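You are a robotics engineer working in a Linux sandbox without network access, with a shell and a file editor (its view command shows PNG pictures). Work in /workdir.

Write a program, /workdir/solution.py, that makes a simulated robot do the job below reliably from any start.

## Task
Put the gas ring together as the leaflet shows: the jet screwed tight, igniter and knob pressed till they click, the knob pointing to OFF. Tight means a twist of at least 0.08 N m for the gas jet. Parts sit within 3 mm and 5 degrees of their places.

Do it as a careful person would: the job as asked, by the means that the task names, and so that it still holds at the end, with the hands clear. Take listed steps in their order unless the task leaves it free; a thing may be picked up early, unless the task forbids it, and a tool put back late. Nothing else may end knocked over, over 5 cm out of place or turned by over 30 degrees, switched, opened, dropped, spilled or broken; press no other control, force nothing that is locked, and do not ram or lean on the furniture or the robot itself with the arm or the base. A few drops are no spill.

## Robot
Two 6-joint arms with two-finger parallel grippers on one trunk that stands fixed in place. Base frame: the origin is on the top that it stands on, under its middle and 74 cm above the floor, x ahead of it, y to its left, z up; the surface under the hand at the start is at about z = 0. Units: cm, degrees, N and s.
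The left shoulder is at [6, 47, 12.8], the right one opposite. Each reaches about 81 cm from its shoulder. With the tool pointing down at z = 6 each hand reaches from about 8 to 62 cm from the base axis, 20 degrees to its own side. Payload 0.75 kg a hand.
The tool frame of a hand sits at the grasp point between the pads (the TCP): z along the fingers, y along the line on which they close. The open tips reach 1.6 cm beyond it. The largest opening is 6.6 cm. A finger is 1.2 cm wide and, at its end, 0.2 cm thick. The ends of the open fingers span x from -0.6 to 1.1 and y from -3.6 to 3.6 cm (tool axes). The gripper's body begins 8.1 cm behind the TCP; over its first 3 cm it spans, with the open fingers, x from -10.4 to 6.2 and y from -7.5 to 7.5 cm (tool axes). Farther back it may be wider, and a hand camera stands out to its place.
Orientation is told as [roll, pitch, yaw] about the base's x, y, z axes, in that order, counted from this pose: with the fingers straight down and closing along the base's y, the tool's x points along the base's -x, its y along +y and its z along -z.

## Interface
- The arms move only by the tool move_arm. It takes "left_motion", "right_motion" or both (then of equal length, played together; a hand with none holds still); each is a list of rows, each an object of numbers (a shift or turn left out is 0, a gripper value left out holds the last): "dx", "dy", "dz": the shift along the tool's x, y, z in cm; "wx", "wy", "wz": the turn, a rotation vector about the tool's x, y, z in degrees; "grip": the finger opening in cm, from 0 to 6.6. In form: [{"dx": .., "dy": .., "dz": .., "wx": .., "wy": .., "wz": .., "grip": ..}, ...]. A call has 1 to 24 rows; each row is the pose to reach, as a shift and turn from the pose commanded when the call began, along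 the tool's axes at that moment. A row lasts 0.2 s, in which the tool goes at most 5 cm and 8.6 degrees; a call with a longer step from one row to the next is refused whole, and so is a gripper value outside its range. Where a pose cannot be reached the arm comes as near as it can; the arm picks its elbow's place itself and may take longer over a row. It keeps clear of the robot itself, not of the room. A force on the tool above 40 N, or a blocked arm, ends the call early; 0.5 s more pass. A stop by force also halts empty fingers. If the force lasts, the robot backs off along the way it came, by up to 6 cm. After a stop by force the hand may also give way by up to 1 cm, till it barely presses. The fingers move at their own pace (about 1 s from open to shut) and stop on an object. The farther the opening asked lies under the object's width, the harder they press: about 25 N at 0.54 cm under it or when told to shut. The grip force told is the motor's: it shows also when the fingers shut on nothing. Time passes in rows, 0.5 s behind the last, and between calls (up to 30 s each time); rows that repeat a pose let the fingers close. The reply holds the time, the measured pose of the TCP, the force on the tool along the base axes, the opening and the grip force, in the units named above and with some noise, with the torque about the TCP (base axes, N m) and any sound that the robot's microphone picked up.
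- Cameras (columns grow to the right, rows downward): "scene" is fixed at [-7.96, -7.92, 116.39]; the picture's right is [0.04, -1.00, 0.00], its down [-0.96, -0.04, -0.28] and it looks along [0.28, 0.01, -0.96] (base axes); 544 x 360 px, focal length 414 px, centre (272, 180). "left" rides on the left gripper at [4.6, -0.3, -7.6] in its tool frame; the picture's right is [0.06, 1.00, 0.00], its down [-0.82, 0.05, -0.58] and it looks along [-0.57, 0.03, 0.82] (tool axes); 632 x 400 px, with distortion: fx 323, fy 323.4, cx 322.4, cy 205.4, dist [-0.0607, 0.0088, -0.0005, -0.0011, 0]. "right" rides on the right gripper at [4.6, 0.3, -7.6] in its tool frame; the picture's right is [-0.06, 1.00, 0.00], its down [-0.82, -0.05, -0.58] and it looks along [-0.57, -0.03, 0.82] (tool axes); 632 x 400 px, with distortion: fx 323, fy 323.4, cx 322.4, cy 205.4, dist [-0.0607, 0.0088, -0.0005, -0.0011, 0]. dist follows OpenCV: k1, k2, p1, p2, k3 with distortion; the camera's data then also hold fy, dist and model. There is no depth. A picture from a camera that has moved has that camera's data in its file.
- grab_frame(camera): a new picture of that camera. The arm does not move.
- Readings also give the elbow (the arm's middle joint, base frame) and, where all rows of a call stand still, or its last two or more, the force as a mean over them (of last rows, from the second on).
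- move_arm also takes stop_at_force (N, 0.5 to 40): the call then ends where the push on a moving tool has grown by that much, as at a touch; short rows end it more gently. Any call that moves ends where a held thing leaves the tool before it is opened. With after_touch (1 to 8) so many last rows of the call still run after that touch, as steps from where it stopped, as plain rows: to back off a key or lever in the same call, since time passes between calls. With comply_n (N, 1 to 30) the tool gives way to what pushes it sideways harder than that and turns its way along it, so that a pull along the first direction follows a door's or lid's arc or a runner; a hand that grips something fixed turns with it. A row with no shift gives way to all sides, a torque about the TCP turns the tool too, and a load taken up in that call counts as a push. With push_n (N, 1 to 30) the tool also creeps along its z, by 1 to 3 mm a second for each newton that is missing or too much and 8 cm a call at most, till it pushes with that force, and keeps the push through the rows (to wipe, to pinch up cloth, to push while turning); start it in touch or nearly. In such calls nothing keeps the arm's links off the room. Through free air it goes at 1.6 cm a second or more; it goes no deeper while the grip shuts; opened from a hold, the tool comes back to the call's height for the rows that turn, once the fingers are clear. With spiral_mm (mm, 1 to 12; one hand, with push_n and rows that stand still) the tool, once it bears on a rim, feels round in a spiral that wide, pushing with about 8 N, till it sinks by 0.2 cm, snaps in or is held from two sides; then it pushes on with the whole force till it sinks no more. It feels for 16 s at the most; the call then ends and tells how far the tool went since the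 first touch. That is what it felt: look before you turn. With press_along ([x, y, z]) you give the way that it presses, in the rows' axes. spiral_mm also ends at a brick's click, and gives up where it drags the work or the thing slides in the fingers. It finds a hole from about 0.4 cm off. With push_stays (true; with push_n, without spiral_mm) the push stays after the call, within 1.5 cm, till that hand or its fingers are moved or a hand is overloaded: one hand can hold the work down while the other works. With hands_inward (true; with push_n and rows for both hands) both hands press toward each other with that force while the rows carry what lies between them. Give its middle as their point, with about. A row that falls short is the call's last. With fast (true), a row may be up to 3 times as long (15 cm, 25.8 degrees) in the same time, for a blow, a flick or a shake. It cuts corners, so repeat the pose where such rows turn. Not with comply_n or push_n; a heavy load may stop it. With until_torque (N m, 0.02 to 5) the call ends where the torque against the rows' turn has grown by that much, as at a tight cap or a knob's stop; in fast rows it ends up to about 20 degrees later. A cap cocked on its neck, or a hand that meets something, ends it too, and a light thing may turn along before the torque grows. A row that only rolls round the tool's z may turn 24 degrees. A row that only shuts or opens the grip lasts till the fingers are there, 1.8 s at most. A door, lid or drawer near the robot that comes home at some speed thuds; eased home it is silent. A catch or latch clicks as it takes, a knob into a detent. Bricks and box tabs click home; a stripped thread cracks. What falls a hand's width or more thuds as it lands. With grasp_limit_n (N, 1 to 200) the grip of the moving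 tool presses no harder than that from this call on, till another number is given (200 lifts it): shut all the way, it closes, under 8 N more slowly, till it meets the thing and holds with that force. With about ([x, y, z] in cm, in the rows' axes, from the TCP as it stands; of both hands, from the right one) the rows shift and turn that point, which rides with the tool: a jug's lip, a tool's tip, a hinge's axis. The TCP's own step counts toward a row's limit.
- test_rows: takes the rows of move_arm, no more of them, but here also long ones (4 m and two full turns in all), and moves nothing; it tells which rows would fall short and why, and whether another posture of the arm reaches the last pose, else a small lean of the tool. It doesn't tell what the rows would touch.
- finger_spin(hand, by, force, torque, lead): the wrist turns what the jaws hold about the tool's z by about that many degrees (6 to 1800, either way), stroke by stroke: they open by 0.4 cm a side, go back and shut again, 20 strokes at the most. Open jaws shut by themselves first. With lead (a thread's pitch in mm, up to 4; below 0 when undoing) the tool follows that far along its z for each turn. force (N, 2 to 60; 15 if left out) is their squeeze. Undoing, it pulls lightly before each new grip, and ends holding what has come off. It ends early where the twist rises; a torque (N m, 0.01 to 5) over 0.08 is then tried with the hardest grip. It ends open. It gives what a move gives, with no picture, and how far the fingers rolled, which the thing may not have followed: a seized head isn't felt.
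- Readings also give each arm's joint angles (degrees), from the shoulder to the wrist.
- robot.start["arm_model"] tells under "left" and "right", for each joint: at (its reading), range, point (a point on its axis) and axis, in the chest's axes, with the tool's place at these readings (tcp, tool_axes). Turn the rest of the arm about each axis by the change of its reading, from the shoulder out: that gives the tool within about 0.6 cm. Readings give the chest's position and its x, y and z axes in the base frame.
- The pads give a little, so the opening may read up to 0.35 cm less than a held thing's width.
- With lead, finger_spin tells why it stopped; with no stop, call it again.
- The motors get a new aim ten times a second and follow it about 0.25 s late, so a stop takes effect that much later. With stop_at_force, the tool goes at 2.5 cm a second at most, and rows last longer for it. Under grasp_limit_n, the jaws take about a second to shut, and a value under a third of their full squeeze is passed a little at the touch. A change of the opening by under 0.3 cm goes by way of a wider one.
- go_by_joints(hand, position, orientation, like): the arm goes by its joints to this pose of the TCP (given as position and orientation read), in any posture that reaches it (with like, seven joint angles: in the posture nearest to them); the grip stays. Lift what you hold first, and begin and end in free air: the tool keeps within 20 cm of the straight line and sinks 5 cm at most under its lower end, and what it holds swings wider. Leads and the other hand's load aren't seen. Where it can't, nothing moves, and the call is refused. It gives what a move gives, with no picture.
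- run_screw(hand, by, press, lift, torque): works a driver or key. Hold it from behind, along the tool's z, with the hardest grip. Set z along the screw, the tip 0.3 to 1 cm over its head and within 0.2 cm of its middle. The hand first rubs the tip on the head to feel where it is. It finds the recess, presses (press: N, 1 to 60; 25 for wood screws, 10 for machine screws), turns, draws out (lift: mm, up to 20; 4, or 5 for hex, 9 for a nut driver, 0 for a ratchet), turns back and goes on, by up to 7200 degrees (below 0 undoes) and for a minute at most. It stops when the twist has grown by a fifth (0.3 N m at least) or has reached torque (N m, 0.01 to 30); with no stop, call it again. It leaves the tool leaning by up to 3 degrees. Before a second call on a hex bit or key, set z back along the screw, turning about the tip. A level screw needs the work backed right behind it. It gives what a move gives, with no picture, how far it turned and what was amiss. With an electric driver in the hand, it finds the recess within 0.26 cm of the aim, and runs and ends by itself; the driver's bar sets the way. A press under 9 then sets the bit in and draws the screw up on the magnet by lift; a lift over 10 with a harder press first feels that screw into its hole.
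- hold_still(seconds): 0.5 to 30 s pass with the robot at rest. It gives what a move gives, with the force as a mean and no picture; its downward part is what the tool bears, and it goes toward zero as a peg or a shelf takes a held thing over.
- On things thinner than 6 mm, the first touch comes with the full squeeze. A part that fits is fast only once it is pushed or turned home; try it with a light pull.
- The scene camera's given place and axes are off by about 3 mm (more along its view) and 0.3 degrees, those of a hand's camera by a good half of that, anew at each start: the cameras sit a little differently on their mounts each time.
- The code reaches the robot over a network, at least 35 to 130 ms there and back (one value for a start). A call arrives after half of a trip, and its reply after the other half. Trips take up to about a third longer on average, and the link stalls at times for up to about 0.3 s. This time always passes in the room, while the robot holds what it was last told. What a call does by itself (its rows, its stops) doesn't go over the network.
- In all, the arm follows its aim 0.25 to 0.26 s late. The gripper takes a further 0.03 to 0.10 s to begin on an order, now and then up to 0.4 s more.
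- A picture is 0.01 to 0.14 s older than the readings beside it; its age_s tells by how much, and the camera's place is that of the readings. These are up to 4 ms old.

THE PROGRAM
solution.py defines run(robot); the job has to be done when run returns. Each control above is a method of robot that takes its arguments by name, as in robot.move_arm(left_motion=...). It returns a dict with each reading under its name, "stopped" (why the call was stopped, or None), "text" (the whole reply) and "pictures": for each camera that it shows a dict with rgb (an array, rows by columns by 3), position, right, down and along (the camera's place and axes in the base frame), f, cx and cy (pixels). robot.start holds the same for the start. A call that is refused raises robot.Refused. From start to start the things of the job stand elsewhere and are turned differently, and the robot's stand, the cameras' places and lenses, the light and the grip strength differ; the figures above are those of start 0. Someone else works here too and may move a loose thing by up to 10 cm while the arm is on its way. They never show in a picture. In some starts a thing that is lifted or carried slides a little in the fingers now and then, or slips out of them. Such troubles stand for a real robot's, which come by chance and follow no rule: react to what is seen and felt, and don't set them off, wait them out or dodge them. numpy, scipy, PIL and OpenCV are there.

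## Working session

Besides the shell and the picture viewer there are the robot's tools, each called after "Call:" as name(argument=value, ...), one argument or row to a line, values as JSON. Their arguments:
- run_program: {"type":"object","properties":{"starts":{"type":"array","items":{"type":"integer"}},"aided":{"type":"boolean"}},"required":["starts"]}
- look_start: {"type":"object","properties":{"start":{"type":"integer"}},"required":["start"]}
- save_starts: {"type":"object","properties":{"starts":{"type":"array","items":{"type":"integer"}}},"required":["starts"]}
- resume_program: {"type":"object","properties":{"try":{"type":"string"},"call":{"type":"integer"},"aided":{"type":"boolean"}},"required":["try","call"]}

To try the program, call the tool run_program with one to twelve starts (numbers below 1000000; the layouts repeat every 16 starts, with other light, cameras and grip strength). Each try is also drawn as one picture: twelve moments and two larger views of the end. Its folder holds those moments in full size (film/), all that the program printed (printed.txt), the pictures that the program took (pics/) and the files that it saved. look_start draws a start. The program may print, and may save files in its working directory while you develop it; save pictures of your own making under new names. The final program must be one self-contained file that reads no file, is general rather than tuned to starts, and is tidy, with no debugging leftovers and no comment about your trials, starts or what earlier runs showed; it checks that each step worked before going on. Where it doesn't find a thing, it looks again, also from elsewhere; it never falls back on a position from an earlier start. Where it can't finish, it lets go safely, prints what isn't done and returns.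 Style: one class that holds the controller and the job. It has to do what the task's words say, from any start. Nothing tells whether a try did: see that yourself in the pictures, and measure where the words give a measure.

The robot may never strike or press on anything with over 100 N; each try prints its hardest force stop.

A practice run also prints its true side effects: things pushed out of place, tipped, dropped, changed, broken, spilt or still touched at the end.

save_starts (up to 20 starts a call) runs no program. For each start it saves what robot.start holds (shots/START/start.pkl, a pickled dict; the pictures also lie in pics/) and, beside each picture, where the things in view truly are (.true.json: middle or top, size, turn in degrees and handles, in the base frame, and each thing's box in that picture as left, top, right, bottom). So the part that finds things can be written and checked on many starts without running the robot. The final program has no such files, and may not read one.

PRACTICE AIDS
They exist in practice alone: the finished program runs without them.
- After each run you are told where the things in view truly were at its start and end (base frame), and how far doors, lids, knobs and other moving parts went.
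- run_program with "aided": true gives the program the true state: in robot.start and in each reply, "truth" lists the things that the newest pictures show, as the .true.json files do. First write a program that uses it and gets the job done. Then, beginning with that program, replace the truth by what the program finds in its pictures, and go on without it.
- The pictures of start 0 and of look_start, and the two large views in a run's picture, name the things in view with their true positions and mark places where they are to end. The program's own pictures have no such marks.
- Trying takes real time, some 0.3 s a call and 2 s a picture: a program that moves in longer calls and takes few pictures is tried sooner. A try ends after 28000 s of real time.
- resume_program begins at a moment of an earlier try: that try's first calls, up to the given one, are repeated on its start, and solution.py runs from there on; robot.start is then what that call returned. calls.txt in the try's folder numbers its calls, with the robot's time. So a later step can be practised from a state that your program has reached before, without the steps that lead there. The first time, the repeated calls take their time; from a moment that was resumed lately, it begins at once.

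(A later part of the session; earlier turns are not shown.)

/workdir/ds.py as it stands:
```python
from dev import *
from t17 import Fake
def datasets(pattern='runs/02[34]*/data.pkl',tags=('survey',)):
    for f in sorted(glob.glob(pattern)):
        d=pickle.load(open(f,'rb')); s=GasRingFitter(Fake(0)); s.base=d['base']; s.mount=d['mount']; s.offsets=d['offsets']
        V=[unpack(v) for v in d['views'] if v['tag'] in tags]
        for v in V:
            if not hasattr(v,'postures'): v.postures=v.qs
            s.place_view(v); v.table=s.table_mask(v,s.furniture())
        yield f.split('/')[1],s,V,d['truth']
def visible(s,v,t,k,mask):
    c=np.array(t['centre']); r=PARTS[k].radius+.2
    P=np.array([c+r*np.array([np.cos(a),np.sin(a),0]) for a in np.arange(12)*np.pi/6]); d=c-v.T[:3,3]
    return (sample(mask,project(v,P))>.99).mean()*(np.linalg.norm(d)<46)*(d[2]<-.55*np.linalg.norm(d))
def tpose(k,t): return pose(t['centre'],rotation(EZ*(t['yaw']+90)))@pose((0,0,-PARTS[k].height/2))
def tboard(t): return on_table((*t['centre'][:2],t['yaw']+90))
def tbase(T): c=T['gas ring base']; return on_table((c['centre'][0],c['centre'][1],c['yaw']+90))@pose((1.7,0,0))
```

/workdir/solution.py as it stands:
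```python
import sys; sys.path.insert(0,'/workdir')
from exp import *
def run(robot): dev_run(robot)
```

```bash
cd /workdir && cp final_049.py solution.py && cat src/g_survey.py
```

```text
    # ------------------------------------------------------------ finding the base

    def scene_view(self):
        """A picture of the fixed camera, with the arms masked."""
        view = self.grab("scene")
        for hand in HANDS:
            blank(view, view.free, arm_spheres(hand, self.joints(hand), finger_spheres(self.width(hand))))
        return view

    def base_in_scene(self):
        """The base's pose as the fixed camera shows it, or None."""
        view, best = self.scene_view(), Record(T=None, merit=0.44)
        camera, hiders = inverse(view.T), [(PARTS[name].solids, pose(PARTS[name].seat)) for name in self.fitted]
        for T in itertools.islice(spot_base(view), 20):
            x, _, (match,) = fit_edges([(view, BASE, lambda x: camera @ T @ on_table(x), [(solids, camera @ T @ seat) for solids, seat in hiders])],
                                       np.zeros(3), lambda x: x / (3, 3, 8), (14, 10, 8, 6, 4, 3, 2), 2.5)
            best = max(best, Record(T=T @ on_table(x), merit=match.share * match.count / (match.count + 20)), key=lambda fit: fit.merit)
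            if best.merit > 0.55:
                break
        return best.T

    def base_from_above(self, hand):
        """The base's pose as that hand's camera shows it, or None."""
        self.park(OTHER[hand])
        self.park(hand, LOOKOUT)
        view = self.look(hand)
        for guess in itertools.islice(spot_base(view), 6):
            sighting = self.see_base(view, guess)
            if sighting:
                T = view.T @ sighting.seen
                return on_table((*apply(T, (0, 0, DECK))[:2], heading(T[:2, 0])))
        return None

    def find_base(self):
        """Takes the arms aside and finds the base. If they hide it there, they move; last, the hands' cameras look for it."""
        def looks():
            for aside in (PARKED, (30, 44, 34), (46, 46, 16)):
                for hand in HANDS:
                    self.park(hand, aside)
                yield self.base_in_scene()
            yield from map(self.base_from_above, HANDS)

        T = next((T for T in looks() if T is not None), None)
        if T is None:
            raise Trouble("the base was not found")
        if self.base is None or np.linalg.norm(difference(T, self.base) / (1.5, 1.5, 1, 1, 1, 4)) > 1:
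            self.move_base(T)
        self.base_lost = False

    def viewpoint(self, hand, target, distance, yaw, tilt, row=-0.15):
        """The tool's pose from which the camera shows target that far away, above the fingers."""
        camera = pose(axes=rotation(yaw * EZ) @ rotation(tilt * EY) @ TOOL_DOWN) @ self.mount[hand]
        return shifted(camera @ inverse(self.mount[hand]), target - apply(camera, distance * unit((0, row, 1))))

    def easy(self, hand, T, obstacles, strain=1.6):
        q = joints_for(hand, T)
        return (joint_strain(q) < strain and not self.is_barred(hand, T)
                and min(self.gap(hand, [q], self.carried(hand, WIDE), obstacles), own_room(hand, [q - self.offsets[hand]], WIDE)) > 1.3)

    def calibrate(self):
        """Finds each camera's place on its hand and the offsets of the joints, from pictures of the base."""
        both = []
        for hand in HANDS:
            views, sightings = [], []
            for yaw, tilt, distance in CALIBRATION_VIEWS:
                poses = (self.viewpoint(hand, apply(self.base, (-5, aside * SIDE[hand], DECK)), distance, yaw * SIDE[hand], tilt)
                         for aside in range(0, 14, 2))
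                T = next((T for T in poses if self.easy(hand, T, self.obstacles())), None)
                if T is None:
                    continue
                self.travel(hand, T, 3.5 if len(views) == 1 else WIDE)
                views.append(self.look(hand))
                if len(views) >= 4:
                    self.calibrate_mount(hand, views)
                    sightings = [found for found in (self.see_base(self.place_view(view), self.base) for view in views) if found]
                if len(sightings) >= 4:
                    break
            if len(sightings) < 3:
                raise Trouble("the %s camera does not make out the base" % hand)
            both += sightings
            self.park(hand)
        self.solve_offsets(both)

    # ------------------------------------------------------------ looking for parts

    def sweep(self, cells, wanted, reach=44):
        """Yields pictures that show the cells (points), the most wanted ones first, until next to none is left unseen."""
        wanted = np.array(wanted, float)
        total = wanted.sum()
        while wanted.sum() > 0.004 * total:
            options, obstacles, now = [], self.obstacles(), {hand: self.joints(hand) for hand in HANDS}
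            for target in cells[self.chance.choice(len(cells), 500, p=wanted / wanted.sum())]:
                hand = HANDS[int(target[1] < self.chance.normal(0, 8))]
                T = self.viewpoint(hand, target, self.chance.uniform(0.65, 0.85) * reach, self.chance.uniform(-180, 180),
                                   self.chance.uniform(-40, 5), self.chance.uniform(-0.4, -0.1))
                q = joints_for(hand, T)
                if joint_strain(q) < 1.6 and T[0, 3] > 8 and abs(T[1, 3]) < 55:
                    options.append(Record(hand=hand, T=T, shown=self.shown(hand, T, cells, reach),
                                          effort=100 + np.abs(q - now[hand]).max() + 30 * (hand != self.busy)))

            def worth(option):
                return wanted @ option.shown / option.effort

            options = list(itertools.islice((o for o in sorted(options, key=worth, reverse=True) if self.easy(o.hand, o.T, obstacles)), 8))
            for option in options:
                option.shown &= self.unhidden(apply(option.T, self.mount[option.hand][:3, 3]), cells)
            best = max(options, key=worth, default=None)
            if best is None or wanted @ best.shown < 0.002 * total:
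                return
            wanted[best.shown] = 0
            self.travel(best.hand, best.T, WIDE)
            yield self.look(best.hand)

    def shown(self, hand, T, cells, reach):
        """Which cells the camera has well in its picture with the tool at T."""
        lens = Record(**{**vars(self.lenses[hand]), "T": T @ self.mount[hand]})
        ray = cells - lens.T[:3, 3]
        distance = np.linalg.norm(ray, axis=1)
        return (sample(lens.free, project(lens, cells)) > 0.99) & (distance < reach) & (ray[:, 2] < -0.6 * distance)

    def unhidden(self, eye, cells):
        return first_hit(self.furniture(), eye, unit(cells - eye)) > np.linalg.norm(cells - eye, axis=1) - 0.5

    def table_mask(self, view, things):
        """Where the picture shows neither these things nor the robot."""
        height, width = view.free.shape
        rays = camera_rays(view, np.mgrid[0:height:4, 0:width:4][::-1].reshape(2, -1).T + 1.5) @ view.T[:3, :3].T
        clear = np.isinf(first_hit(things, view.T[:3, 3], rays)).reshape(-(-height // 4), -1).astype(np.float32)
        mask = view.free * cv2.resize(cv2.erode(clear, np.ones((3, 3), np.uint8)), (width, height), interpolation=cv2.INTER_NEAREST)
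        for hand in HANDS:
            spheres = arm_spheres(hand, view.postures[hand], finger_spheres(WIDE)[::3])
            blank(view, mask, spheres[:9] if hand == view.hand else spheres)
        return mask

    def in_reach(self, point):
        across = point[1] - self.base[1, 3]
        return 2 < point[0] < 62 and -62 < across and point[1] < self.wall and min(np.linalg.norm(point - shoulder(hand)) for hand in HANDS) < 62

    def table_cells(self):
        """Points all over the free table that the arms can reach."""
        cells = np.array([(x, y, 0.8) for x in np.arange(4, 62, 2.5) for y in np.arange(-65, 66, 2.5)])
        keep = np.array([self.in_reach(cell) for cell in cells])
        for solids, T in self.furniture():
            keep &= np.min([distance_to(solid, apply(inverse(T), cells)) for solid in solids], 0) > 0.5
        return cells[keep]

    def recognise(self, name, views, point, turn, distance=2.0):
        """Tries the ways in which the part can rest near point. Returns the fit that the pictures bear out best."""
        view, fits, ground = views[-1], [], self.ground(name, point)
        for tilt in RESTS[name]:
            turns = range(0, 360, 20) if tilt % 180 or name == KNOB else turn + np.arange(0, 90, 10 if name == SUPPORT else 90)
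            found = [self.slid_to_fit(name, T, view, distance) for each in turns
                     for T in rests_about(name, rotation(each * EZ) @ rotation(tilt * EY), point, ground)]
            found = sorted(found, key=lambda guess: -guess[0])[:7 if name == BODY else 4]
            spread = (0.5, 0.5, 0.25, *[8 if tilt % 180 else 4] * 2, 12)
            found = [self.refine(name, T, [view], spread, (7, 5, 3, 2)) for score, T in found if score > 0.15]
            for fit in sorted(found, key=lambda fit: -fit.quality)[:2]:
                for each in marked_turns(name, fit.T, view) if name in MARKS else (0,):
                    fits.append(self.refine(name, fit.T @ turned(EZ, each), views, spread, (5, 4, 3, 2, 2)))
                    fits[-1].quality *= 0.9 if tilt else 1.0
                    if name == JET:
                        fits[-1].quality *= 1.1 + 0.2 * min(bore_agreement(view, fits[-1].T, self.hiders(view, JET)), 0)
        return max(fits, key=lambda fit: fit.quality, default=Record(quality=0.0))

    def pick_out(self, name, views, refuted=()):
        """The part's likeliest pose in these pictures, apart from the things already known and from refuted points.
        A part that has been carried is looked for on the base as well."""
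        spots = [spot for view in views for spot in spot_part(name, view, self.table_mask(view, self.furniture() + self.parts(name)))]
        if name in self.handled:
            things = self.furniture()[:2] + [thing for thing in self.parts(name) if thing[0] is not PARTS[BOWL].solids]
            spots += [spot for view in views for spot in spot_part(name, view, self.table_mask(view, things), DECK - 0.6)
                      if self.over_base(pose(spot.point))]
        spots = [spot for spot in spots if self.in_reach(spot.point) and all(np.linalg.norm((spot.point - point)[:2]) > 1.5 for point in refuted)]
        best = Record(T=None, belief=0.0)
        for spot in sorted(spots, key=lambda spot: -spot.score)[:6]:
            if spot.score > max(best.belief, 0.4):
                fit = self.recognise(name, [spot.view], spot.point, spot.turn)
                if fit.quality * spot.score > best.belief:
                    best = Record(T=fit.T, belief=fit.quality * spot.score)
        return best

    def survey(self):
        """Looks over the whole table for the boards, the wall and the parts, the most striking ones first."""
        cells = self.table_cells()
        views = list(self.sweep(cells, np.ones(len(cells))))
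        for view in views:
            view.table = self.table_mask(view, self.furniture())
        self.boards = spot_boards(blueness(views, BOARD_TOP))
        self.wall = wood_ends(blueness(views, 0))
        for name in (SUPPORT, BOWL, CROWN, COVER, BODY, KNOB, JET, IGNITER):
            found = self.pick_out(name, views)
            if found.belief > 0.25:
                self.places[name] = found.T

    def close_views(self, name, point, axis=None):
        """Two pictures of what lies at point, from near by and from different sides; or one, as far along axis as can be."""
        obstacles, things, options = self.obstacles(), self.furniture() + self.parts(name), []
        things += [] if axis is None else [(BOARD, T) for T in self.boards]
        for hand, yaw, tilt, farther in itertools.product(HANDS, range(-180, 180, 30), range(-45, 31, 15), (0, 4, 9)):
            T = self.viewpoint(hand, point, 13 + 1.2 * PARTS[name].radius + farther, yaw, tilt)
            q, eye = joints_for(hand, T), apply(T, self.mount[hand][:3, 3])
            way = unit(eye - point)
            if joint_strain(q) < 2.5 and way[2] > 0.55:
                askew = 6 * (way[2] - 0.85) ** 2 if axis is None else 12 * ramp(abs(way @ axis), 0.75, 0)
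                cost = joint_strain(q) + 0.25 * farther + askew + self.chance.uniform(0, 0.3) * min(self.goes, 5)
                options.append(Record(hand=hand, T=T, q=q, eye=eye, way=way, cost=cost))
        around = point + np.array([(0, 0, 0), *(0.9 * PARTS[name].radius * rotation(a * EZ)[0] for a in range(0, 360, 60))])
        views, taken = [], []
        for _ in range(2 if axis is None else 1):
            def effort(option):
                return option.cost + np.abs(option.q - self.joints(option.hand)).max() / 120 + (0.4 + 2 * len(taken)) * (option.hand != self.busy)

            def suits(option):
                hidden = first_hit(things, option.eye, unit(around - option.eye)) < np.linalg.norm(around - option.eye, axis=1) - 1.0
                return hidden.sum() < 2 and self.easy(option.hand, option.T, obstacles, 2.5)

            fresh = [option for option in options if all(angle_between(option.way, other.way) > 30 for other in taken)]
            best = next((option for option in sorted(fresh, key=effort) if suits(option)), None)
            if best:
                self.travel(best.hand, best.T, WIDE)
                views.append(self.look(best.hand))
                taken.append(best)
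        return views

    def search(self, name, around, refuted):
        """Looks over the table for the part, beginning around that point. Returns its likeliest pose, or None."""
        cells, best = self.table_cells(), Record(T=None, belief=0.12)
        if name in self.handled:
            cells = np.vstack([cells, apply(self.base, [(x, y, DECK + 0.8) for x in range(-14, 10, 3) for y in range(-10, 11, 3)])])
        near = np.zeros(len(cells)) if around is None else np.linalg.norm((cells - around)[:, :2], axis=1) < 13
        for wanted in (near, np.ones(len(cells))):
            for view in self.sweep(cells, wanted, 34 if wanted is near else 38) if wanted.any() else ():
                best = max(best, self.pick_out(name, [view], refuted), key=lambda found: found.belief)
                if best.belief > 0.36:
                    break
            if best.belief > 0.25:
                break
        return best.T

    def examine(self, name, guess, views):
        """The part's pose near guess, as close pictures show it, or None."""
        part = PARTS[name]
        self.measure_boards(views[-1], guess[:3, 3])
        fit = self.fit_near(name, guess, views, 1.2, (0.5, 0.5, 0.3, 5, 5, 10))
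        if not self.over_base(guess) or fit.quality < 0.6:
            fresh = self.recognise(name, views, apply(guess, part.middle), heading(guess[:2, 0]))
            fit = max(fit, fresh, key=lambda fit: fit.quality)
        if fit.quality < 0.45:
            return None
        return self.tell_ends(fit.T) if name == JET and 60 < tilt_of(fit.T) < 120 else fit.T

    def tell_ends(self, T):
        """The pose of a lying jet, T or its reverse, as a look at one of its ends shows it."""
        self.places[JET] = T
        for view in self.close_views(JET, apply(T, PARTS[JET].middle), T[:3, 2]):
            self.measure_boards(view, T[:3, 3])
            middle = T @ pose(JET_BARREL / 2 * EZ)
            level = pose(middle[:3, 3], rotation(heading(T[:2, 2]) * EZ) @ rotation(90 * EY))
            ways = [way @ turned(EY, turn) @ pose(-JET_BARREL / 2 * EZ) for way in (middle, level) for turn in (0, 180)]
            fits = [self.refine(JET, self.slid_to_fit(JET, way, view, 0.5)[1], [view], (0.3, 0.3, 0.1, 3, 3, 5)) for way in ways]
            T = max(fits, key=lambda fit: fit.quality + 0.4 * bore_agreement(view, fit.T, self.hiders(view, JET))).T
        return T

    def locate(self, name):
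        """Finds the part and measures its pose from near by."""
        guess = last_known = self.places.get(name)
        refuted = []
        around = None if guess is None else apply(guess, PARTS[name].middle)
        for _ in range(7):
            if guess is None and self.searches < 6:
                self.searches += 1
                guess = self.search(name, around, refuted)
            if guess is None:
                refuted = []
                continue
            point = apply(guess, PARTS[name].middle)
            self.places[name] = guess
            views = self.close_views(name, point)
            off = self.offset(name)
            if views and max(off.aside, off.above) < 1 and self.attempt(self.inspect, name, views) and self.in_place(name):
                return
            T = self.examine(name, guess, views) if views else None
            if T is not None:
                self.places[name] = T
                if self.over_base(T):
                    self.inspect(name, views)
                return
            refuted.append(point)
            found = self.pick_out(name, views, refuted)
            guess = found.T if found.belief > 0.25 else None
        if last_known is not None:
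            self.places[name] = last_known
        raise Trouble("the %s was not found" % name)
```

```bash
cd /workdir && cat src/g_see.py && cat t79.py && cat rv.py
```

```text
    # ------------------------------------------------------------ measuring

    def hiders(self, view, without=None):
        """What may stand between this camera and the thing named without."""
        back = inverse(view.T)
        things = [(PARTS[name].solids, back @ T) for name, T in self.places.items() if name != without]
        things += [] if without is None else [(BASE, back @ self.base)]
        things = [(solids, T) for solids, T in things if T[2, 3] > 0 and np.hypot(*T[:2, 3]) < 1.5 * T[2, 3] + 15]
        things += [(BOARD, back @ T) for T in self.boards if without in (JET, IGNITER, KNOB)]
        load = self.load.get(view.hand)
        if load and load.name != without:
            things.append((PARTS[load.name].solids, inverse(self.mount[view.hand]) @ load.in_tool))
        return things

    def refine(self, name, T, views, spread, reaches=(8, 5, 3, 2, 2), axes=np.eye(3), pivot=None):
        """Fits a part's pose to pictures. spread: how far it may be off along and about axes.
        The pose holds for the last picture; the others may be out by the calibration's error."""
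        part = PARTS[name]
        middle = pose(part.middle if pivot is None else pivot)
        start, back = T @ middle, inverse(middle)

        def place(x):
            return nudged(start, np.r_[axes @ x[:3], axes @ x[3:6]]) @ back

        def in_view(number):
            camera, slack = inverse(views[number].T), slice(6 + 3 * number, 9 + 3 * number)
            return lambda x: camera @ shifted(place(x), x[slack] if number < len(views) - 1 else 0)

        spread = np.r_[spread, np.full(3 * len(views) - 3, 0.15)]
        guess = np.concatenate([np.zeros(6), *(difference(self.slid_to_fit(name, T, view, 0.45)[1], T)[:3] for view in views[:-1])])
        sights = [(view, part.solids, in_view(n), self.hiders(view, name)) for n, view in enumerate(views)]
        x, covariance, matches = fit_edges(sights, guess, lambda x: x / spread, reaches, 4.0 if part.radius > 5 else 2.5)
        return Record(T=place(x), step=x[:6], error=np.sqrt(np.diag(covariance))[:6], matches=matches, share=matches[-1].share,
                      quality=float(np.mean([match.quality for match in matches])))

    def slid_to_fit(self, name, T, view, distance):
        """The pose, up to that far from T at the same height, where the part's outline fits the picture best."""
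        part, seen = PARTS[name], inverse(view.T) @ T
        radius = distance * view.lens[0, 0] / np.linalg.norm(seen[:3, 3])
        score, found = search_shift(view, part.solids, seen, radius, max(2, round(radius / 20)), self.hiders(view, name), 4.0 + part.radius / 2)
        middle = apply(T, part.middle)
        pixel = to_pixels(view, apply(found, [part.middle]))
        return score, shifted(T, on_level(view, pixel, middle[2])[0] - middle)

    def fit_near(self, name, T, views, distance, spread):
        """The better of two fits: from T, and from where the outline has slid to, which may be the part's shadow."""
        starts = (T, self.slid_to_fit(name, T, views[-1], distance)[1])
        return max((self.refine(name, start, views, spread) for start in starts), key=lambda fit: fit.quality)

    def measure_load(self, hand, view):
        """Where the held part sits between the fingers. It can slide in them, and pitch about the line between their tips."""
        load, best = self.load[hand], Record(merit=0.0)
        tips, down = np.array([load.hold.pad[0], 0, 1.3]), unit(-view.tool[2, :3] * (1, 0, 1))
        axis, middle = load.in_tool[:3, 2], PARTS[load.name].middle
        level = wrap(heading(-down[[2, 0]]) - heading(axis[[2, 0]]))
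        changes = [(0, 0, 0), *[(level, 0, 0)] * (3 < abs(level) < 25), (0, 0.35, 0), (0, 0.7, 0), (-8, 0, 0), (8, 0, 0),
                   *((0, drop, aside) for drop in (0, 0.5) for aside in (-0.45, 0.45)), (-16, 0, 0), (16, 0, 0), (0, -0.4, 0)]
        for number, (pitch, drop, aside) in enumerate(changes):
            start = pose(tips + drop * down + aside * np.cross(EY, down)) @ turned(EY, pitch) @ pose(-tips) @ load.in_tool
            fit = self.refine(load.name, view.tool @ start, [view], (0.2, 0.08, 0.15, 1.2, 2.5, 2), (10, 7, 5, 3, 2, 2),
                              view.tool[:3, :3], apply(inverse(start), tips))
            slide = np.linalg.norm(apply(inverse(view.tool) @ fit.T, middle) - apply(load.in_tool, middle))
            doubt = 0.1 if abs(pitch) > 3 and pitch != level else 0.03 if number else 0
            fit.merit = fit.quality - 0.15 * slide - doubt - (0.08 if number and load.name == COVER else 0)
            best = max(best, fit, key=lambda fit: fit.merit)
            if best.merit > 0.75:
                break
        if best.merit < 0.2:
            raise Trouble("the %s does not show between the fingers" % load.name)
        load.in_tool = inverse(view.tool) @ best.T
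        return best

    def measure_base(self, view):
        """The base's pose as this picture shows it, or None. The base's known place follows, with the parts on it."""
        camera, hiders = inverse(view.T), self.hiders(view)
        for radius in (0, 30, 70):
            start = self.base
            if radius:
                found = search_shift(view, BASE, camera @ start, radius, radius / 15, hiders, 10)[1]
                middle = apply(start, (0, 0, DECK))
                start = shifted(start, on_level(view, to_pixels(view, apply(found, [(0, 0, DECK)])), DECK)[0] - middle)
            x, _, (match,) = fit_edges([(view, BASE, lambda x: camera @ nudged(start, x), hiders)], np.zeros(6),
                                       lambda x: x / (0.3, 0.3, 0.15, 0.3, 0.3, 0.6 + radius / 20), (10, 6, 4, 2, 2))
            if match.share > (0.55 if radius else 0.5) and match.count > (30 if radius else 12):
                seen = nudged(start, x)
                self.move_base(on_table((*apply(seen, (0, 0, DECK))[:2], heading(seen[:2, 0]))))
                self.base_lost = False
                return seen
        self.base_lost = True
        return None

    def measure_boards(self, view, point):
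        """Fits the edges of the boards that lie near point."""
        camera = inverse(view.T)
        for number, T in enumerate(self.boards):
            if np.all(np.abs(apply(inverse(T), point)[:2]) < BOARD_HALF + 6):
                x, _, (match,) = fit_edges([(view, BOARD, lambda x: camera @ T @ on_table(x), ())], np.zeros(3),
                                           lambda x: x / (0.3, 0.3, 0.7), (20, 12, 6, 3), 8.0)
                if match.count > 8:
                    self.boards[number] = T @ on_table(x)

    def move_base(self, T):
        for name, place in self.places.items():
            if self.over_base(place):
                self.places[name] = T @ inverse(self.base) @ place
        self.base = T

    def over_base(self, T):
        x, y, z = apply(inverse(self.base), T[:3, 3])
        return z > 3.5 and cv2.pointPolygonTest(np.array(BASE_OUTLINE, np.float32), (float(x), float(y)), False) > 0

    def inspect(self, name, views):
        """Measures how a part lies on the base, against the base in the same picture."""
        on_base = inverse(self.base) @ self.places[name]
        seen = self.measure_base(views[-1])
        if seen is None:
            raise Trouble("the base does not show")
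        starts = [seen @ on_base, self.slid_to_fit(name, seen @ on_base, views[-1], 0.7)[1]]
        if name in MARKS:
            starts.append(starts[-1] @ turned(EZ, marked_turns(name, starts[-1], views[-1])[0]))
        fits = [self.refine(name, T, views, (0.25, 0.25, 0.25, 3, 3, 5)) for T in starts]
        fit = max(fits, key=lambda fit: fit.quality)
        if fit.quality < (0.33 if name == COVER else 0.4):
            raise Trouble("the %s does not show where it was put" % name)
        self.places[name] = self.base @ inverse(seen) @ fit.T
        return True
from rv import *
ims=[]
for run,cs in (('049_start227',(195,203,207,220)),('049_start243',(474,476)),('049_start255',(334,340))):
  for c in cs:
    try: s,v=at(run,c)
    except StopIteration: print('no',c,[p['call'] for p in data(run)['views'] if abs(p['call']-c)<8]); continue
    k={'227':BOWL,'243':KNOB,'255':COVER}[run[-3:]]
    l=s.load[v.hand]; T=v.tool@l.in_tool if l else s.places.get(k)
    ims.append(overlay(v,[(PARTS[k].solids,T)],crop=380,pad=1.0))
sheet(ims,'v/a.png',4)
from dev import *
from t17 import Fake
from ds import tpose,tbase
_D={}
def data(run):
    if run not in _D: _D[run]=pickle.load(open(glob.glob(f'/workdir/runs/{run}/data.pkl')[0],'rb'))
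    return _D[run]
def at(run,call):
    """controller and view as they were at that call"""
    d=data(run); p=next(v for v in d['views'] if v['call']==call); s=GasRingFitter(Fake(0)); s.mount=d['mount']; s.offsets=d['offsets']
    v=unpack(p); st=pickle.loads(v.state); s.base=st['base']; s.places=st['places']; s.fitted=st['fitted']; s.boards=st['boards']
    s.load={h:l and Record(name=l[0],in_tool=l[1],hold=Record(pad=l[2],width=l[3])) for h,l in st['load'].items()}
    s.joints=lambda h: v.postures[h]
    for k in s.fitted:
        if k in s.places: s.places[k]=s.levelled(k)
    return s,v
def things(s,v):
    out=[(BASE,s.base)]+[(PARTS[k].solids,T) for k,T in s.places.items() if s.over_base(T)]
    l=s.load[v.hand]
    return out+([(PARTS[l.name].solids,v.tool@l.in_tool)] if l else [])
def raw(v,gamma=.7): return (255*(v.rgb[...,::-1]/255)**gamma).astype(np.uint8)
def sheet(ims,out,cols=2):
    while len(ims)%cols: ims.append(np.zeros_like(ims[0]))
    cv2.imwrite(out,np.vstack([np.hstack(ims[i:i+cols]) for i in range(0,len(ims),cols)]))
```

```bash
cd /workdir && cat t76.py; echo ------; cat exp.py; echo -----; cat summ.sh
```

```text
# igniter examine regression
from rv import *
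import rv
runs=[os.path.basename(r) for r in sorted(glob.glob('runs/03[2349]_*')+glob.glob('runs/04[348]_*'))]
for run in runs[int(sys.argv[1])::2]:
    try: d=data(run)
    except Exception: continue
    vs=d['views']; n=0
    for p,p2,p3 in zip(vs,vs[1:],vs[2:]):
        if p['tag']==p2['tag']=='locate igniter' and (p3['tag']=='approach igniter' or (run,p2['call'])==('048_start227',279)) and p2['call']<280:
            s,v=at(run,p2['call']); v0=at(run,p['call'])[1]
            if IGNITER not in s.places: continue
            o=s.refine; Q=[]
            def ref(*a,**k):
                f=o(*a,**k); Q.append(f); return f
            s.refine=ref
            T=s.examine(IGNITER,s.places[IGNITER],[v0,v])
            q=max([f.quality for f in Q if T is not None and f.T is T],default=0)
            print(run[:3],'%3s L%-2d'%(run[9:],int(run[9:])%16),p2['call'],'NONE' if T is None else '%s T%.0f q%.2f dz%.2f'%(apply(T,PARTS[IGNITER].middle).round(1),tilt_of(T),q,(s.places.__setitem__(IGNITER,T),T[2,3]-s.grounded(IGNITER)[2,3])[1]),flush=True)
    rv._D.clear()
------
import sys; sys.path.insert(0,'/workdir')
from dev import *
import copy,traceback
def f2(v): return '['+' '.join('%.2f'%x for x in np.ravel(v))+']'
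class X(GasRingFitter):
    KEEP='offsets mount command command_known pushed lenses busy base wall boards places load fitted handled clicked ncall truth barred'.split()
    def __init__(s,robot):
        s.f=open('log.txt','w'); s.views=[]; s.truth={}; s.tag=''; s.ncall=0; s.t0=time.time(); s.upd(robot.start); super().__init__(robot)
    LIMIT=2700; TROUBLES=14; ntrouble=0
    def guard(s):
        if time.time()-s.t0>s.LIMIT or s.ntrouble>s.TROUBLES or os.path.exists('/workdir/STOP'): raise SystemError('dev guard')
    def log(s,*a): print(*a,file=s.f,flush=True)
    def upd(s,r):
        for t in r.get('truth') or []: s.truth[t['name']+('L' if t['name']=='blue board' and t['centre'][1]>5 else '')]=t
    def note(s,r):
        s.ncall+=1; s.upd(r); s.guard()
        ex=[l[:230] for l in r['text'].split('\n') if not l.startswith(('left_','right_','right j','left j','chest','time','stops so','hardest','truth'))]
        if ex and 'torque grew' not in str(ex): s.log('    #%d t=%.1f'%(s.ncall,r['time_s']),ex)
        return super().note(r)
    def grab(s,camera):
        s.ncall+=1; r=s.robot.grab_frame(camera=camera); s.upd(r); s.inview=[t['name'] for t in r.get('truth') or []]; return make_view(r['pictures'][camera])
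    def look(s,h):
        v=super().look(h); v.tag=s.tag; v.call=s.ncall; v.truth=copy.deepcopy(s.truth); v.inview=s.inview
        v.state=pickle.dumps(dict(base=s.base,places=s.places,fitted=s.fitted,boards=s.boards,load={k:l and (l.name,l.in_tool,l.hold.pad,l.hold.width) for k,l in s.load.items()}))
        s.views.append(pack(v)); s.last=v; return v
    def save(s):
        for v in s.views: v['tool']=forward(v['hand'],v['angles']+s.offsets[v['hand']]); v['T']=v['tool']@s.mount[v['hand']]
        pickle.dump(dict(views=s.views,base=s.base,truth=s.truth,offsets=s.offsets,mount=s.mount),open('data.pkl','wb'))
    def true_base(s):
        c=s.truth['gas ring base']; return on_table((c['centre'][0],c['centre'][1],c['yaw']+90))@pose((1.7,0,0))
    def check(s,label):
        pickle.dump({k:getattr(s,k) for k in s.KEEP},open(f'state_{s.ncall}.pkl','wb')); s.log('CHECKPOINT',s.ncall,label,'t=%.0f real=%.0f'%(s.reply['time_s'],time.time()-s.t0))
    def restore(s,path):
        vars(s).update(pickle.load(open('/workdir/runs/'+path,'rb'))); s.upd(s.robot.start)
    def err(s,k,T):
        t=s.truth.get(k)
        if not t or T is None: return ''
        return 'err%s T%.0f/%s'%(f2(apply(T,PARTS[k].middle)-t['centre']),tilt_of(T),t['tilt'])+('' if PARTS[k].round else ' y%.0f'%wrap(heading(T[:2,0])-t['yaw']-90,90 if k==SUPPORT else 360))
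    def rel(s,k):
        if k not in s.truth or 'gas ring base' not in s.truth: return ''
        t=s.truth[k]; c=s.truth['gas ring base']
        return 'TRUE %s y%s t%s'%(f2(apply(inverse(s.true_base()),t['centre'])-PARTS[k].middle-PARTS[k].seat),t['yaw']-c['yaw'],t['tilt'])
    def off(s,k,T=None):
        o=inverse(s.seat(k))@(s.places[k] if T is None else T); return 'SEEN %s y%.1f t%.1f'%(f2(apply(o,PARTS[k].middle)-PARTS[k].middle),heading(o[:2,0]),tilt_of(o))
    def st(s,h): return '#%d F%s w%.2f'%(s.ncall,f2(s.force(h)),s.width(h))
    # wrappers
    def attempt(s,step,*a):
        s.trouble0=s.trouble; s.trouble=None; r=super().attempt(step,*a)
        if s.trouble: s.ntrouble+=1; s.log('!! TROUBLE in',step.__name__,'#%d'%s.ncall,s.trouble[:200])
        s.trouble=s.trouble or s.trouble0; return r
    def base_in_scene(s):
        T=super().base_in_scene(); s.log('scene base',T is not None and f2(T[:2,3]),'#%d'%s.ncall); return T
    def base_from_above(s,h):
        s.tag='lookout'; T=super().base_from_above(h); s.log('hand base',T is not None and f2(T[:2,3]),'#%d'%s.ncall); return T
    def steer(s,h,goal,point,*a):
        n=s.ncall; q=s.joints(h); r=super().steer(h,goal,point,*a)
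        if s.laden(h) or not r and len(a)<3: s.log('     steer',r,s.ncall-n,f2(difference(s.tool(h)@pose(point),goal@pose(point))),'dq',f2(s.joints(h)-q))
        return r
    def calibrate(s):
        s.tag='calib'; super().calibrate()
        s.log('calib',f2(difference(s.base,s.true_base())) if s.truth else f2(s.base[:2,3]),f2(s.offsets['left']),f2(s.offsets['right']))
    def survey(s):
        s.tag='survey'; super().survey(); s.log('survey: wall-base %.1f boards %d'%(s.wall-s.base[1,3],len(s.boards)),'missing',[k for k in PARTS if k not in s.places])
        for k,T in s.places.items(): s.log('   ',k,f2(T[:3,3]),s.err(k,T))
    def assemble(s,k):
        s.check(k); return super().assemble(k)
    def locate(s,k):
        s.tag='locate '+k; super().locate(k); s.log('located',k,'#%d'%s.ncall,f2(s.places[k][:3,3]),s.err(k,s.places[k]))
    def examine(s,k,g,views):
        T=super().examine(k,g,views)
        if T is None: s.log('  examine failed',k,'#%d'%s.ncall,len(views),f2(g[:3,3]),s.err(k,g))
        return T
    def tell_ends(s,T):
        s.tag='ends gas jet'; R=super().tell_ends(T); s.log('  tell_ends',f2(T[:3,2]),f2(R[:3,2]),'#%d'%s.ncall); return R
    def search(s,k,*a):
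        n=s.ncall; T=super().search(k,*a); s.log('  search',k,'#%d-%d'%(n,s.ncall),T is not None and f2(T[:3,3]),s.err(k,T)); return T
    def refine(s,k,*a,**kw):
        s.fit=super().refine(k,*a,**kw); return s.fit
    def approach(s,k,plan,*a):
        s.tag='approach '+k; s.log('approach',k,plan.hand,'tilt',plan.tilt,'cost %.1f'%plan.cost,'pad',plan.hold.pad[[0,2]],'goal',f2(plan.goal[:3,3]),'T%.0f'%tilt_of(plan.goal),'real=%.0f'%(time.time()-s.t0))
        try: super().approach(k,plan,*a)
        finally: s.log('  down q%.2f'%s.fit.quality,s.err(k,s.places[k]),'miss',f2(difference(s.tool(plan.hand),s.places[k]@plan.tool)),s.st(plan.hand))
    def measure_load(s,h,v):
        l=s.load[h]; old=l.in_tool; s.tag='held '+l.name
        try: s.fit=super().measure_load(h,v); return s.fit
        finally: s.log('  load q%.2f s%.2f'%(s.fit.quality,s.fit.share),f2(difference(l.in_tool@pose(PARTS[l.name].middle),old@pose(PARTS[l.name].middle))),s.err(l.name,v.tool@l.in_tool),s.st(h))
    def measure_base(s,v):
        old=s.base; T=super().measure_base(v); s.log('     base',T is not None and f2(difference(T,old))); return T
    def see_both(s,h):
        seen=super().see_both(h); l=s.load[h]; s.log('     ',s.off(l.name,s.base@inverse(seen)@s.tool(h)@l.in_tool),s.rel(l.name)); return seen
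    def line_up(s,h,ob):
        g=super().line_up(h,ob); l=s.load[h]; s.log('  lined up',f2(difference(s.tool(h)@l.in_tool,g@l.in_tool)),s.st(h)); return g
    def lower(s,h,g):
        r=super().lower(h,g); l=s.load[h]; s.log('  lowered %.2f'%r,f2(difference(s.tool(h)@l.in_tool,g@l.in_tool)),s.st(h),s.rel(l.name)); return r
    def feel_for_seat(s,h,f):
        T=s.tool(h); super().feel_for_seat(h,f); s.log('  SPIRAL',f2(difference(s.tool(h),T)),s.st(h),s.rel(s.load[h].name))
    def press_home(s,h,ob):
        r=super().press_home(h,ob); s.log('  press_home',r,s.st(h)); return r
    def shut_on(s,h,g):
        r=super().shut_on(h,g); s.gf=s.reply[h+'_grip_force']
        if not r: s.log('  shut_on failed',s.st(h))
        return r
    def twist_jet(s,h,*a,**k):
        r=super().twist_jet(h,*a,**k); s.log('  twist',a,'%.0f'%r[0],r[1],f2(apply(s.tool(h),SPINNING.pad)-apply(s.seat(JET),SPINNING.point)),'#%d'%s.ncall,'g%.0f'%s.gf,s.rel(JET)[15:]); return r
    def inspect(s,k,views):
        try: return super().inspect(k,views)
        finally: s.log('INSPECT',k,'#%d q%.2f'%(s.ncall,s.fit.quality),s.off(k),s.rel(k),s.in_place(k))
def dev_run(robot,state=None,upto=None):
    s=X(robot)
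    try:
        if state:
            s.restore(state); s.get_ready=lambda: True
            asm=s.assemble; s.assemble=lambda k: k in s.fitted or asm(k)
        if upto:
            asm2=s.assemble; s.assemble=lambda k: list(PARTS).index(k)<=list(PARTS).index(upto) and asm2(k)
        s.run()
    except Exception: s.log(traceback.format_exc()); print(traceback.format_exc()[-600:])
    finally:
        import resource; s.log('END t=%.0f real=%.0f calls %d cpu=%.0f mem=%.0f'%(s.reply['time_s'],time.time()-s.t0,s.ncall,time.process_time(),resource.getrusage(0).ru_maxrss/1e3),len(s.fitted)); s.save()
-----
for d in /workdir/runs/$1_*; do echo "== $(basename $d) $(date -r $d/solution.py +%T) $(date -r $d/log.txt +%T)"; grep -h "TROUBLE\|^END\|^survey\|search\|tell_ends\|failed\|press_home False\|Error\|INSPECT.*False" $d/log.txt | cut -c1-140; grep -h "CHECKPOINT" $d/log.txt | awk '{printf "%s:%s ",$2,$(NF-1)}'; echo; grep -h "twist" $d/log.txt | awk '{printf "%s%s ",$4,substr($5,1,1)} END{print $10}'; done
```

```bash
cd /workdir && cat src/d_xfind.py src/d_vision.py
```

```text
# ---------------------------------------------------------------- spotting things on the table

GRID = 0.25
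PLAN = np.stack(np.meshgrid(np.arange(0, 68, GRID), np.arange(-72, 82, GRID), indexing="ij"), -1)


def from_above(view, mask, z):
    """The picture laid onto the level z of PLAN, and where that holds."""
    points = np.dstack([PLAN, np.full(PLAN.shape[:2], z)])
    pixels, ray = project(view, points), points - view.T[:3, 3]
    distance = np.linalg.norm(ray, axis=2)
    rgb = cv2.GaussianBlur(view.rgb, (0, 0), float(np.clip(0.08 * view.lens[0, 0] / abs(ray[0, 0, 2]), 0.5, 3)))
    return sample(rgb, pixels), (sample(mask, pixels) > 0.99) & (distance < 56) & (ray[..., 2] < -0.45 * distance)


def likeness(view, rgb, colour):
    """A measure that is greater on things of that colour than on the table or on a board."""
    light, yellow, red = np.array(tones(rgb)) - view.grey[:, None, None]
    return {"black": -2.5 * light, "brass": 5 * (yellow - 0.7 * red), "china": 2.5 * light - 4 * np.hypot(yellow, red),
            "steel": 0.6 * light - 6 * np.hypot(yellow, red), "blue": -4 * (yellow + red)}[colour]


def spot_base(view):
    """Yields poses at which the picture shows a white box of the base's size on the coloured table, the likeliest first."""
    light, yellow, red = tones(cv2.GaussianBlur(view.rgb, (0, 0), 1.0))
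    table = project(view, [(x, y, 0) for x in range(5, 55, 2) for y in range(-55, 56, 2)])
    table = table[sample(view.free, table) > 0.99]
    brightest = np.argsort(sample(light, table))[-len(table) // 16:]
    white = [np.median(sample(tone, table[brightest])) for tone in (light, yellow, red)]
    whiteness = ramp(light - white[0], -0.9, -0.4) * ramp(np.hypot(yellow - white[1], red - white[2]), 0.2, 0.08)
    whiteness = ((whiteness - 0.5) * view.free).astype(np.float32)
    deck = np.array([(x, y, DECK) for x in np.arange(-14.5, 10, 2) for y in np.arange(-10.5, 11, 3)])
    walls = np.array(upright(np.linspace(BASE_OUTLINE, np.roll(BASE_OUTLINE, 1, 0), 8)[1:-1].reshape(-1, 2), 1, 3.5))
    shell, guesses, given = np.array(upright(BASE_OUTLINE, 0, DECK)), [], []
    for x, y, yaw in itertools.product(range(20, 54, 2), range(-24, 25, 2), range(-30, 31, 10)):
        T = on_table((x, y, yaw))
        hull = cv2.convexHull(project(view, apply(T, shell)).astype(np.float32))[:, 0]
        around = hull.mean(0) + 1.22 * (np.linspace(hull, np.roll(hull, 1, 0), 6) - hull.mean(0))
        inside = sum(sample(whiteness, project(view, apply(T, points))).mean() for points in (deck, walls))
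        guesses.append((inside - 2 * sample(whiteness, around).mean(), T))
    for _, T in sorted(guesses, key=lambda guess: -guess[0]):
        if all(np.linalg.norm(difference(T, other) / (3, 3, 1, 1, 1, 12)) > 1 for other in given):
            given.append(T)
            yield T


def blueness(views, z):
    """The level z of PLAN, from 1 on a board to -1 on wood; 0 where it is grey or no picture shows it."""
    total, count = np.zeros((2, *PLAN.shape[:2]), np.float32)
    for view in views:
        rgb, valid = from_above(view, view.table, z)
        total += valid * np.clip(likeness(view, rgb, "blue"), -1, 1)
        count += valid
    return total / np.maximum(count, 1)


def spot_boards(blue):
    """Poses of the board-sized blue rectangles."""
    blue, boards, middle = blue.copy(), [], np.array(blue.shape[::-1]) / 2
    while True:
        found = []
        for turn in range(-90, 90, 2):
            warp = cv2.getRotationMatrix2D(middle, -turn, 1)
            warp[:, 2] += 350 - middle
            mean = cv2.blur(cv2.warpAffine(blue, warp, (700, 700)), tuple(int(size) for size in 2 * BOARD_HALF[::-1] / GRID))
            _, score, _, pixel = cv2.minMaxLoc(mean)
            found.append((score, *(PLAN[0, 0] + GRID * (cv2.invertAffineTransform(warp) @ (*pixel, 1))[::-1]), turn))
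        score, *place = max(found)
        if score < 0.25:
            return boards
        boards.append(on_table(place))
        blue[np.all(np.abs((PLAN - place[:2]) @ boards[-1][:2, :2]) < BOARD_HALF + 1, 2)] = -1


def wood_ends(blue):
    """The y at which the table ends on the left, as far as the pictures show it."""
    far = blue[PLAN[:, 0, 0] > 20][:, PLAN[0, :, 1] > 50]
    evidence = np.sum(far < -0.6, 0) - 2 * np.sum((np.abs(far) < 0.4) & (far != 0), 0)
    return 50 + GRID * float(np.argmax(np.cumsum(evidence)))


def contrast_peaks(measure, valid, pairs, count=3):
    """Places on PLAN where the measure is greater at the first than at the second point of the pairs, as (score, x, y)."""
    rows, columns = (np.flatnonzero(valid.any(axis)) for axis in (1, 0))
    if not len(rows):
        return []
    box = slice(rows[0], rows[-1] + 1), slice(columns[0], columns[-1] + 1)
    steps = np.round(np.asarray(pairs) / GRID).astype(int)
    margin, (height, width) = np.abs(steps).max(), valid[box].shape
    padded = np.pad(np.where(valid, measure, np.nan)[box].astype(np.float32), margin, constant_values=np.nan)
    total, seen = np.zeros((2, height, width), np.float32)
    for pair in steps + margin:
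        inner, outer = (padded[i:i + height, j:j + width] for i, j in pair)
        step = np.tanh(inner - outer)
        total += np.nan_to_num(step)
        seen += ~np.isnan(step)
    score = cv2.GaussianBlur(total / np.maximum(seen, 0.75 * len(pairs)), (0, 0), 0.8)
    i, j = np.nonzero((score > 0.3) & (score == cv2.dilate(score, np.ones((9, 9), np.uint8))))
    return sorted(zip(score[i, j], *PLAN[box][i, j].T), reverse=True)[:count]


def ring_pairs(inner, outer, count=12):
    return [(inner * way, outer * way) for way in (rotation(a * EZ)[:2, 0] for a in np.arange(count) * 360 / count)]


def frame_pairs(turn):
    return [(apply(turned(EZ, turn + quarter), [(FOOT, y, 0), (FOOT + out, y, 0)])[:, :2])
            for quarter in (0, 90, 180, 270) for y, out in ((-6, -1.3), (-3, 1.3), (3, -1.3), (6, 1.3))]


# How each part shows from above: its colour, the height of what shows, and for each turn pairs of points on and beside it.
SIGNS = {"gas jet": ("brass", 0.8, {0: ring_pairs(0.4, 1.7)}),
         "drip bowl": ("black", 1.2, {0: ring_pairs(6.3, 8.8, 16)}),
         "igniter": ("china", 1.2, {0: ring_pairs(0.1, 1.3)}),
         "burner body": ("steel", 2.4, {0: ring_pairs(1.8, 4.4)}),
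         "flame crown": ("brass", 0.9, {0: ring_pairs(2.7, 4.1) + ring_pairs(2.7, 1.2, 6)}),
         "burner cover": ("black", 1.0, {0: ring_pairs(2.1, 4.1)}),
         "pan support": ("black", 2.2, {turn: frame_pairs(turn) for turn in range(0, 90, 5)}),
         "control knob": ("black", 0.8, {0: ring_pairs(1.1, 3.0)})}


def spot_part(name, view, mask, level=BOARD_TOP / 2):
    """Places where the part may lie on that level, the likeliest first."""
    colour, height, patterns = SIGNS[name]
    rgb, valid = from_above(view, mask, level + height)
    measure, spots = likeness(view, rgb, colour), []
    for score, x, y, turn in sorted(((*peak, turn) for turn, pairs in patterns.items()
                                     for peak in contrast_peaks(measure, valid, pairs)), reverse=True):
        if all(np.hypot(*(spot.point[:2] - (x, y))) > 1.5 for spot in spots):
            spots.append(Record(score=float(score), point=np.array([x, y, level + height]), turn=turn, view=view))
    return spots[:3]


def relief(things, point, reach):
    """A function that gives the height of these things under points up to reach from point."""
    steps, eye = np.linspace(-reach, reach, 100), np.array([point[0], point[1], 1e3])
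    rays = unit(np.stack([*np.meshgrid(steps, steps, indexing="ij"), np.full((100, 100), -1e3)], -1).reshape(-1, 3))
    near = [(solids, T) for solids, T in things if clearance(np.array([(*point[:2], 2, 1.5 * reach + 4)]), [(solids, T)]) < 0]
    heights = (1e3 + rays[:, 2] * first_hit(near, eye, rays)).reshape(100, 100)
    return lambda points: heights[tuple(np.clip((points[:, :2] - eye[:2]) * 49.5 / reach + 50, 0, 99).astype(int).T)]


def resting(name, axes, point, ground):
    """The pose in which a part with these axes comes to rest over point. Where its middle overhangs an edge, it leans."""
    part = PARTS[name]

    def dropped(lean):
        T = pose((*point[:2], 0), rotation(lean) @ axes) @ pose(-part.middle)
        points = apply(T, part.skin)
        rise = ground(points) - points[:, 2]
        return rise.max(), shifted(T, rise.max() * EZ), points[rise > rise.max() - 0.1].mean(0)

    overhang = np.cross(EZ, point - dropped(0 * EZ)[2])
    leans = range(0, 29 if np.linalg.norm(overhang) > 0.25 * part.radius and np.ptp(ground(apply(dropped(0 * EZ)[1], part.skin))) > 0.2 else 1)
    return min((dropped(lean * unit(overhang)) for lean in leans), key=lambda option: option[0])[1]


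def rests_about(name, axes, point, ground):
    """The different ways in which a part with these axes can rest near point."""
    poses = []
    for shift in ((0, 0, 0), (0.7, 0, 0), (-0.7, 0, 0), (0, 0.7, 0), (0, -0.7, 0)):
        T = resting(name, axes, point + shift, ground)
        if all(np.linalg.norm(difference(T, other)[2:] / (0.3, 6, 6, 6)) > 1 for other in poses):
            poses.append(T)
    return poses


def marked_turns(name, T, view):
    """The two turns about the part's axis at which its mark stands out most, above all by being brighter."""
    turns = np.arange(0, 360, 2.0)
    on, beside = (project(view, [apply(T @ turned(EZ, turn), points) for turn in turns]) for points in MARKS[name])
    light, yellow, red = np.subtract(tones(sample(view.rgb, on)), tones(sample(view.rgb, beside)))
    contrast = np.tanh(1.5 * np.maximum(light, -0.4 * light) + 2 * np.hypot(yellow, red))
    contrast = np.mean(contrast * (sample(view.free, on) * sample(view.free, beside) > 0.99), 1)
    contrast = cv2.GaussianBlur(np.tile(contrast, 3), (0, 0), 1.0)[len(turns):-len(turns), 0]
    first = turns[np.argmax(contrast)]
    return first, turns[np.argmax(contrast - 9 * (np.abs(wrap(turns - first)) < 40))]


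def bore_agreement(view, T, hiders):
    """From 1, where the jet's end that faces the camera looks as it should (a dull bore or a brass nozzle), to -1."""
    facing, shades = unit(view.T[:3, 3] - T[:3, 3]) @ T[:3, 2], []
    for radius in (0.2, 0.64):
        points = apply(inverse(view.T) @ T, circle(radius, JET_BARREL * (facing > 0)))
        points = points[first_hit(hiders, np.zeros(3), unit(points)) > np.linalg.norm(points, axis=1)]
        if len(points) < 4:
            return 0.0
        shades.append(np.median(likeness(view, sample(view.rgb, to_pixels(view, points))[None], "brass")))
    return float(np.sign(facing) * ramp(abs(facing), 0.35, 0.65) * (1 - 2 * ramp(shades[1] - shades[0], 0.3, 0.9)))


def tilt_of(T):
    return angle_between(T[:3, 2], EZ)


# ---------------------------------------------------------------- matching edges


def tones(rgb):
    """Log brightness, yellowness and redness."""
    r, g, b = np.moveaxis(np.log(rgb + 6), -1, 0)
    return (r + g + b) / 3, g - b, r - g


def ramp(value, low, high):
    return np.clip((value - low) / (high - low), 0, 1)


def edge_profiles(view, uv, edges, reach):
    """Strength of a fitting edge at whole-pixel steps (-reach .. reach) along the normal of each edge point."""
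    steps = np.arange(-reach - 2, reach + 3.0)
    line = uv[:, None] + edges.normals[:, None] * steps[:, None]
    across = 0.8 * edges.normals[:, None, ::-1] * [1, -1]
    rgb = (sample(view.rgb, line - across) + sample(view.rgb, line) + sample(view.rgb, line + across)) / 3
    free = sample(view.free, line) > 0.99
    strength = np.linalg.norm(rgb[:, 3:-1] - rgb[:, 1:-3], axis=2)
    light, yellow, red = (tone[:, :-4] - tone[:, 4:] for tone in tones(rgb))
    gate = np.ones_like(strength)
    for colour, change in (("black", -2.5 * light), ("brass", 3 * yellow), ("red", 3 * red), ("blue", -2 * (yellow + red))):
        sign = ((edges.behind == colour).astype(float) - (edges.ahead == colour))[:, None]
        gate = np.where(sign != 0, ramp(sign * change, 0.1, 0.7), gate)
    faint = edges.open & (edges.behind == "black") & (edges.ahead == "black")
    gain = np.where(faint, 7, 3) / (rgb.mean((1, 2)) + 40)
    return strength, gate * (free[:, :-4] & free[:, 4:]) * np.tanh(gain[:, None] * strength)


def find_edges(view, uv, edges, reach):
    """For each edge point the offset of the best edge along its normal, and how clear that edge is (0 to 1)."""
    strength, score = edge_profiles(view, uv, edges, reach + 1)
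    before, here, after = strength[:, :-2], strength[:, 1:-1], strength[:, 2:]
    steps = np.arange(-reach, reach + 1.0)
    score = score[:, 1:-1] * ((here >= before) & (here > after))
    best = np.argmax(score * np.exp(-0.7 * (steps / reach) ** 2), 1)
    rows = np.arange(len(uv))
    a, b, c = before[rows, best], here[rows, best], after[rows, best]
    return steps[best] + np.clip(0.5 * (a - c) / np.minimum(a - 2 * b + c, -1e-6), -0.5, 0.5), score[rows, best]


def trust(edges):
    """Outlines between two colours count fully, creases within one colour little."""
    return np.where(edges.behind != edges.ahead, 1.0, np.where(edges.open, 0.35, 0.15))


def fit_edges(sights, start, prior, reaches=(8, 5, 3, 2), spacing=4.0):
    """Fits parameters to the pictures. Each sight is (view, solids, parameters -> pose in the camera, hiders);
    prior(parameters) gives further residuals in standard deviations.
    Returns the parameters, their covariance, and for each sight the share and count of its outline that is matched."""
    x = np.array(start, float)
    for reach in reaches:
        found = []
        for view, solids, place, hiders in sights:
            edges = visible_edges(solids, view, place(x), spacing, hiders)
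            uv = to_pixels(view, apply(place(x), edges.points))
            offset, score = find_edges(view, uv, edges, reach)
            found.append(Record(view=view, place=place, edges=edges, score=score, aim=uv + offset[:, None] * edges.normals))

        def misses(p):
            return [np.sum((to_pixels(f.view, apply(f.place(p), f.edges.points)) - f.aim) * f.edges.normals, 1) for f in found]

        weight = np.concatenate([f.score * trust(f.edges) for f in found]) / EDGE_NOISE ** 2
        for scale in (0.5 * reach, 0.3 * reach, 0.22 * reach):
            now, extra = np.concatenate(misses(x)), prior(x)
            slope = np.array([np.r_[np.concatenate(misses(x + d)) - now, prior(x + d) - extra] for d in 1e-3 * np.eye(len(x))]).T / 1e-3
            w = np.r_[weight * (2.0 / reach) / (1 + (now / scale) ** 2) ** 2, np.ones(len(extra))]
            information = slope.T @ (slope * w[:, None]) + 1e-6 * np.eye(len(x))
            x = x - np.linalg.solve(information, slope.T @ (w * np.r_[now, extra]))
    shares = []
    for f, miss in zip(found, misses(x)):
        outline = trust(f.edges) == 1
        matched = outline & (np.abs(miss) < 1.0) & (f.score > 0.12)
        weight = trust(f.edges)
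        quality = weight @ (np.exp(-miss ** 2) * ramp(f.score, 0.05, 0.35)) / (weight.sum() + 4)
        shares.append(Record(share=matched.sum() / max(outline.sum(), 1), count=int(matched.sum()), quality=quality))
    return x, np.linalg.inv(information), shares


EDGE_NOISE = 0.8


def tone_slopes(view, blur):
    if blur not in view.slopes:
        tone = np.dstack(tones(cv2.GaussianBlur(view.rgb, (0, 0), blur))).astype(np.float32)
        clear = cv2.erode(view.free, np.ones((2 * int(1.5 * blur + 1) + 1,) * 2, np.uint8))[..., None]
        view.slopes[blur] = [cv2.Sobel(tone, cv2.CV_32F, *way, scale=blur / 3.2) * clear for way in ((1, 0), (0, 1))]
    return view.slopes[blur]


def search_shift(view, solids, in_camera, radius, step=2.0, hiders=(), spacing=7.0):
    """Slides a thing's outline over the picture. Returns its score (0 to 1) and its pose at the best place."""
    edges = visible_edges(solids, view, in_camera, spacing, hiders)
    use = trust(edges) > 0.2
    if use.sum() < 6:
        return 0.0, in_camera
    grid = np.arange(-int(radius / step), int(radius / step) + 1) * step
    shifts = np.array([(u, v) for u in grid for v in grid if np.hypot(u, v) <= radius + 1e-6])
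    where = to_pixels(view, apply(in_camera, edges.points[use]))[:, None] + shifts
    along_u, along_v = (sample(slope, where) for slope in tone_slopes(view, 0.6 * step))
    normals = edges.normals[use]
    rise = along_u * normals[:, 0, None, None] + along_v * normals[:, 1, None, None]
    response = np.sqrt(rise ** 2 @ np.array([1.0, 6.0, 6.0]))
    for colour, change in (("black", 0.6 * rise[..., 0]), ("brass", -0.8 * rise[..., 1]), ("red", -rise[..., 2])):
        sign = ((edges.behind[use] == colour).astype(float) - (edges.ahead[use] == colour))[:, None]
        response = np.where(sign != 0, np.maximum(sign * change, 0), response)
    china = (edges.behind[use] == "china").astype(float) - (edges.ahead[use] == "china")
    response *= np.where(china[:, None] * rise[..., 0] > 0, 0.3, 1.0)
    weight = trust(edges)[use]
    scores = weight @ np.tanh(3.5 * response) / weight.sum()
    best = int(np.argmax(scores))
    middle = np.median(where[:, len(shifts) // 2], 0)
    a, b = camera_rays(view, [middle, middle + shifts[best]])
    return float(scores[best]), pose(axes=swing(a, b)) @ in_camera
```

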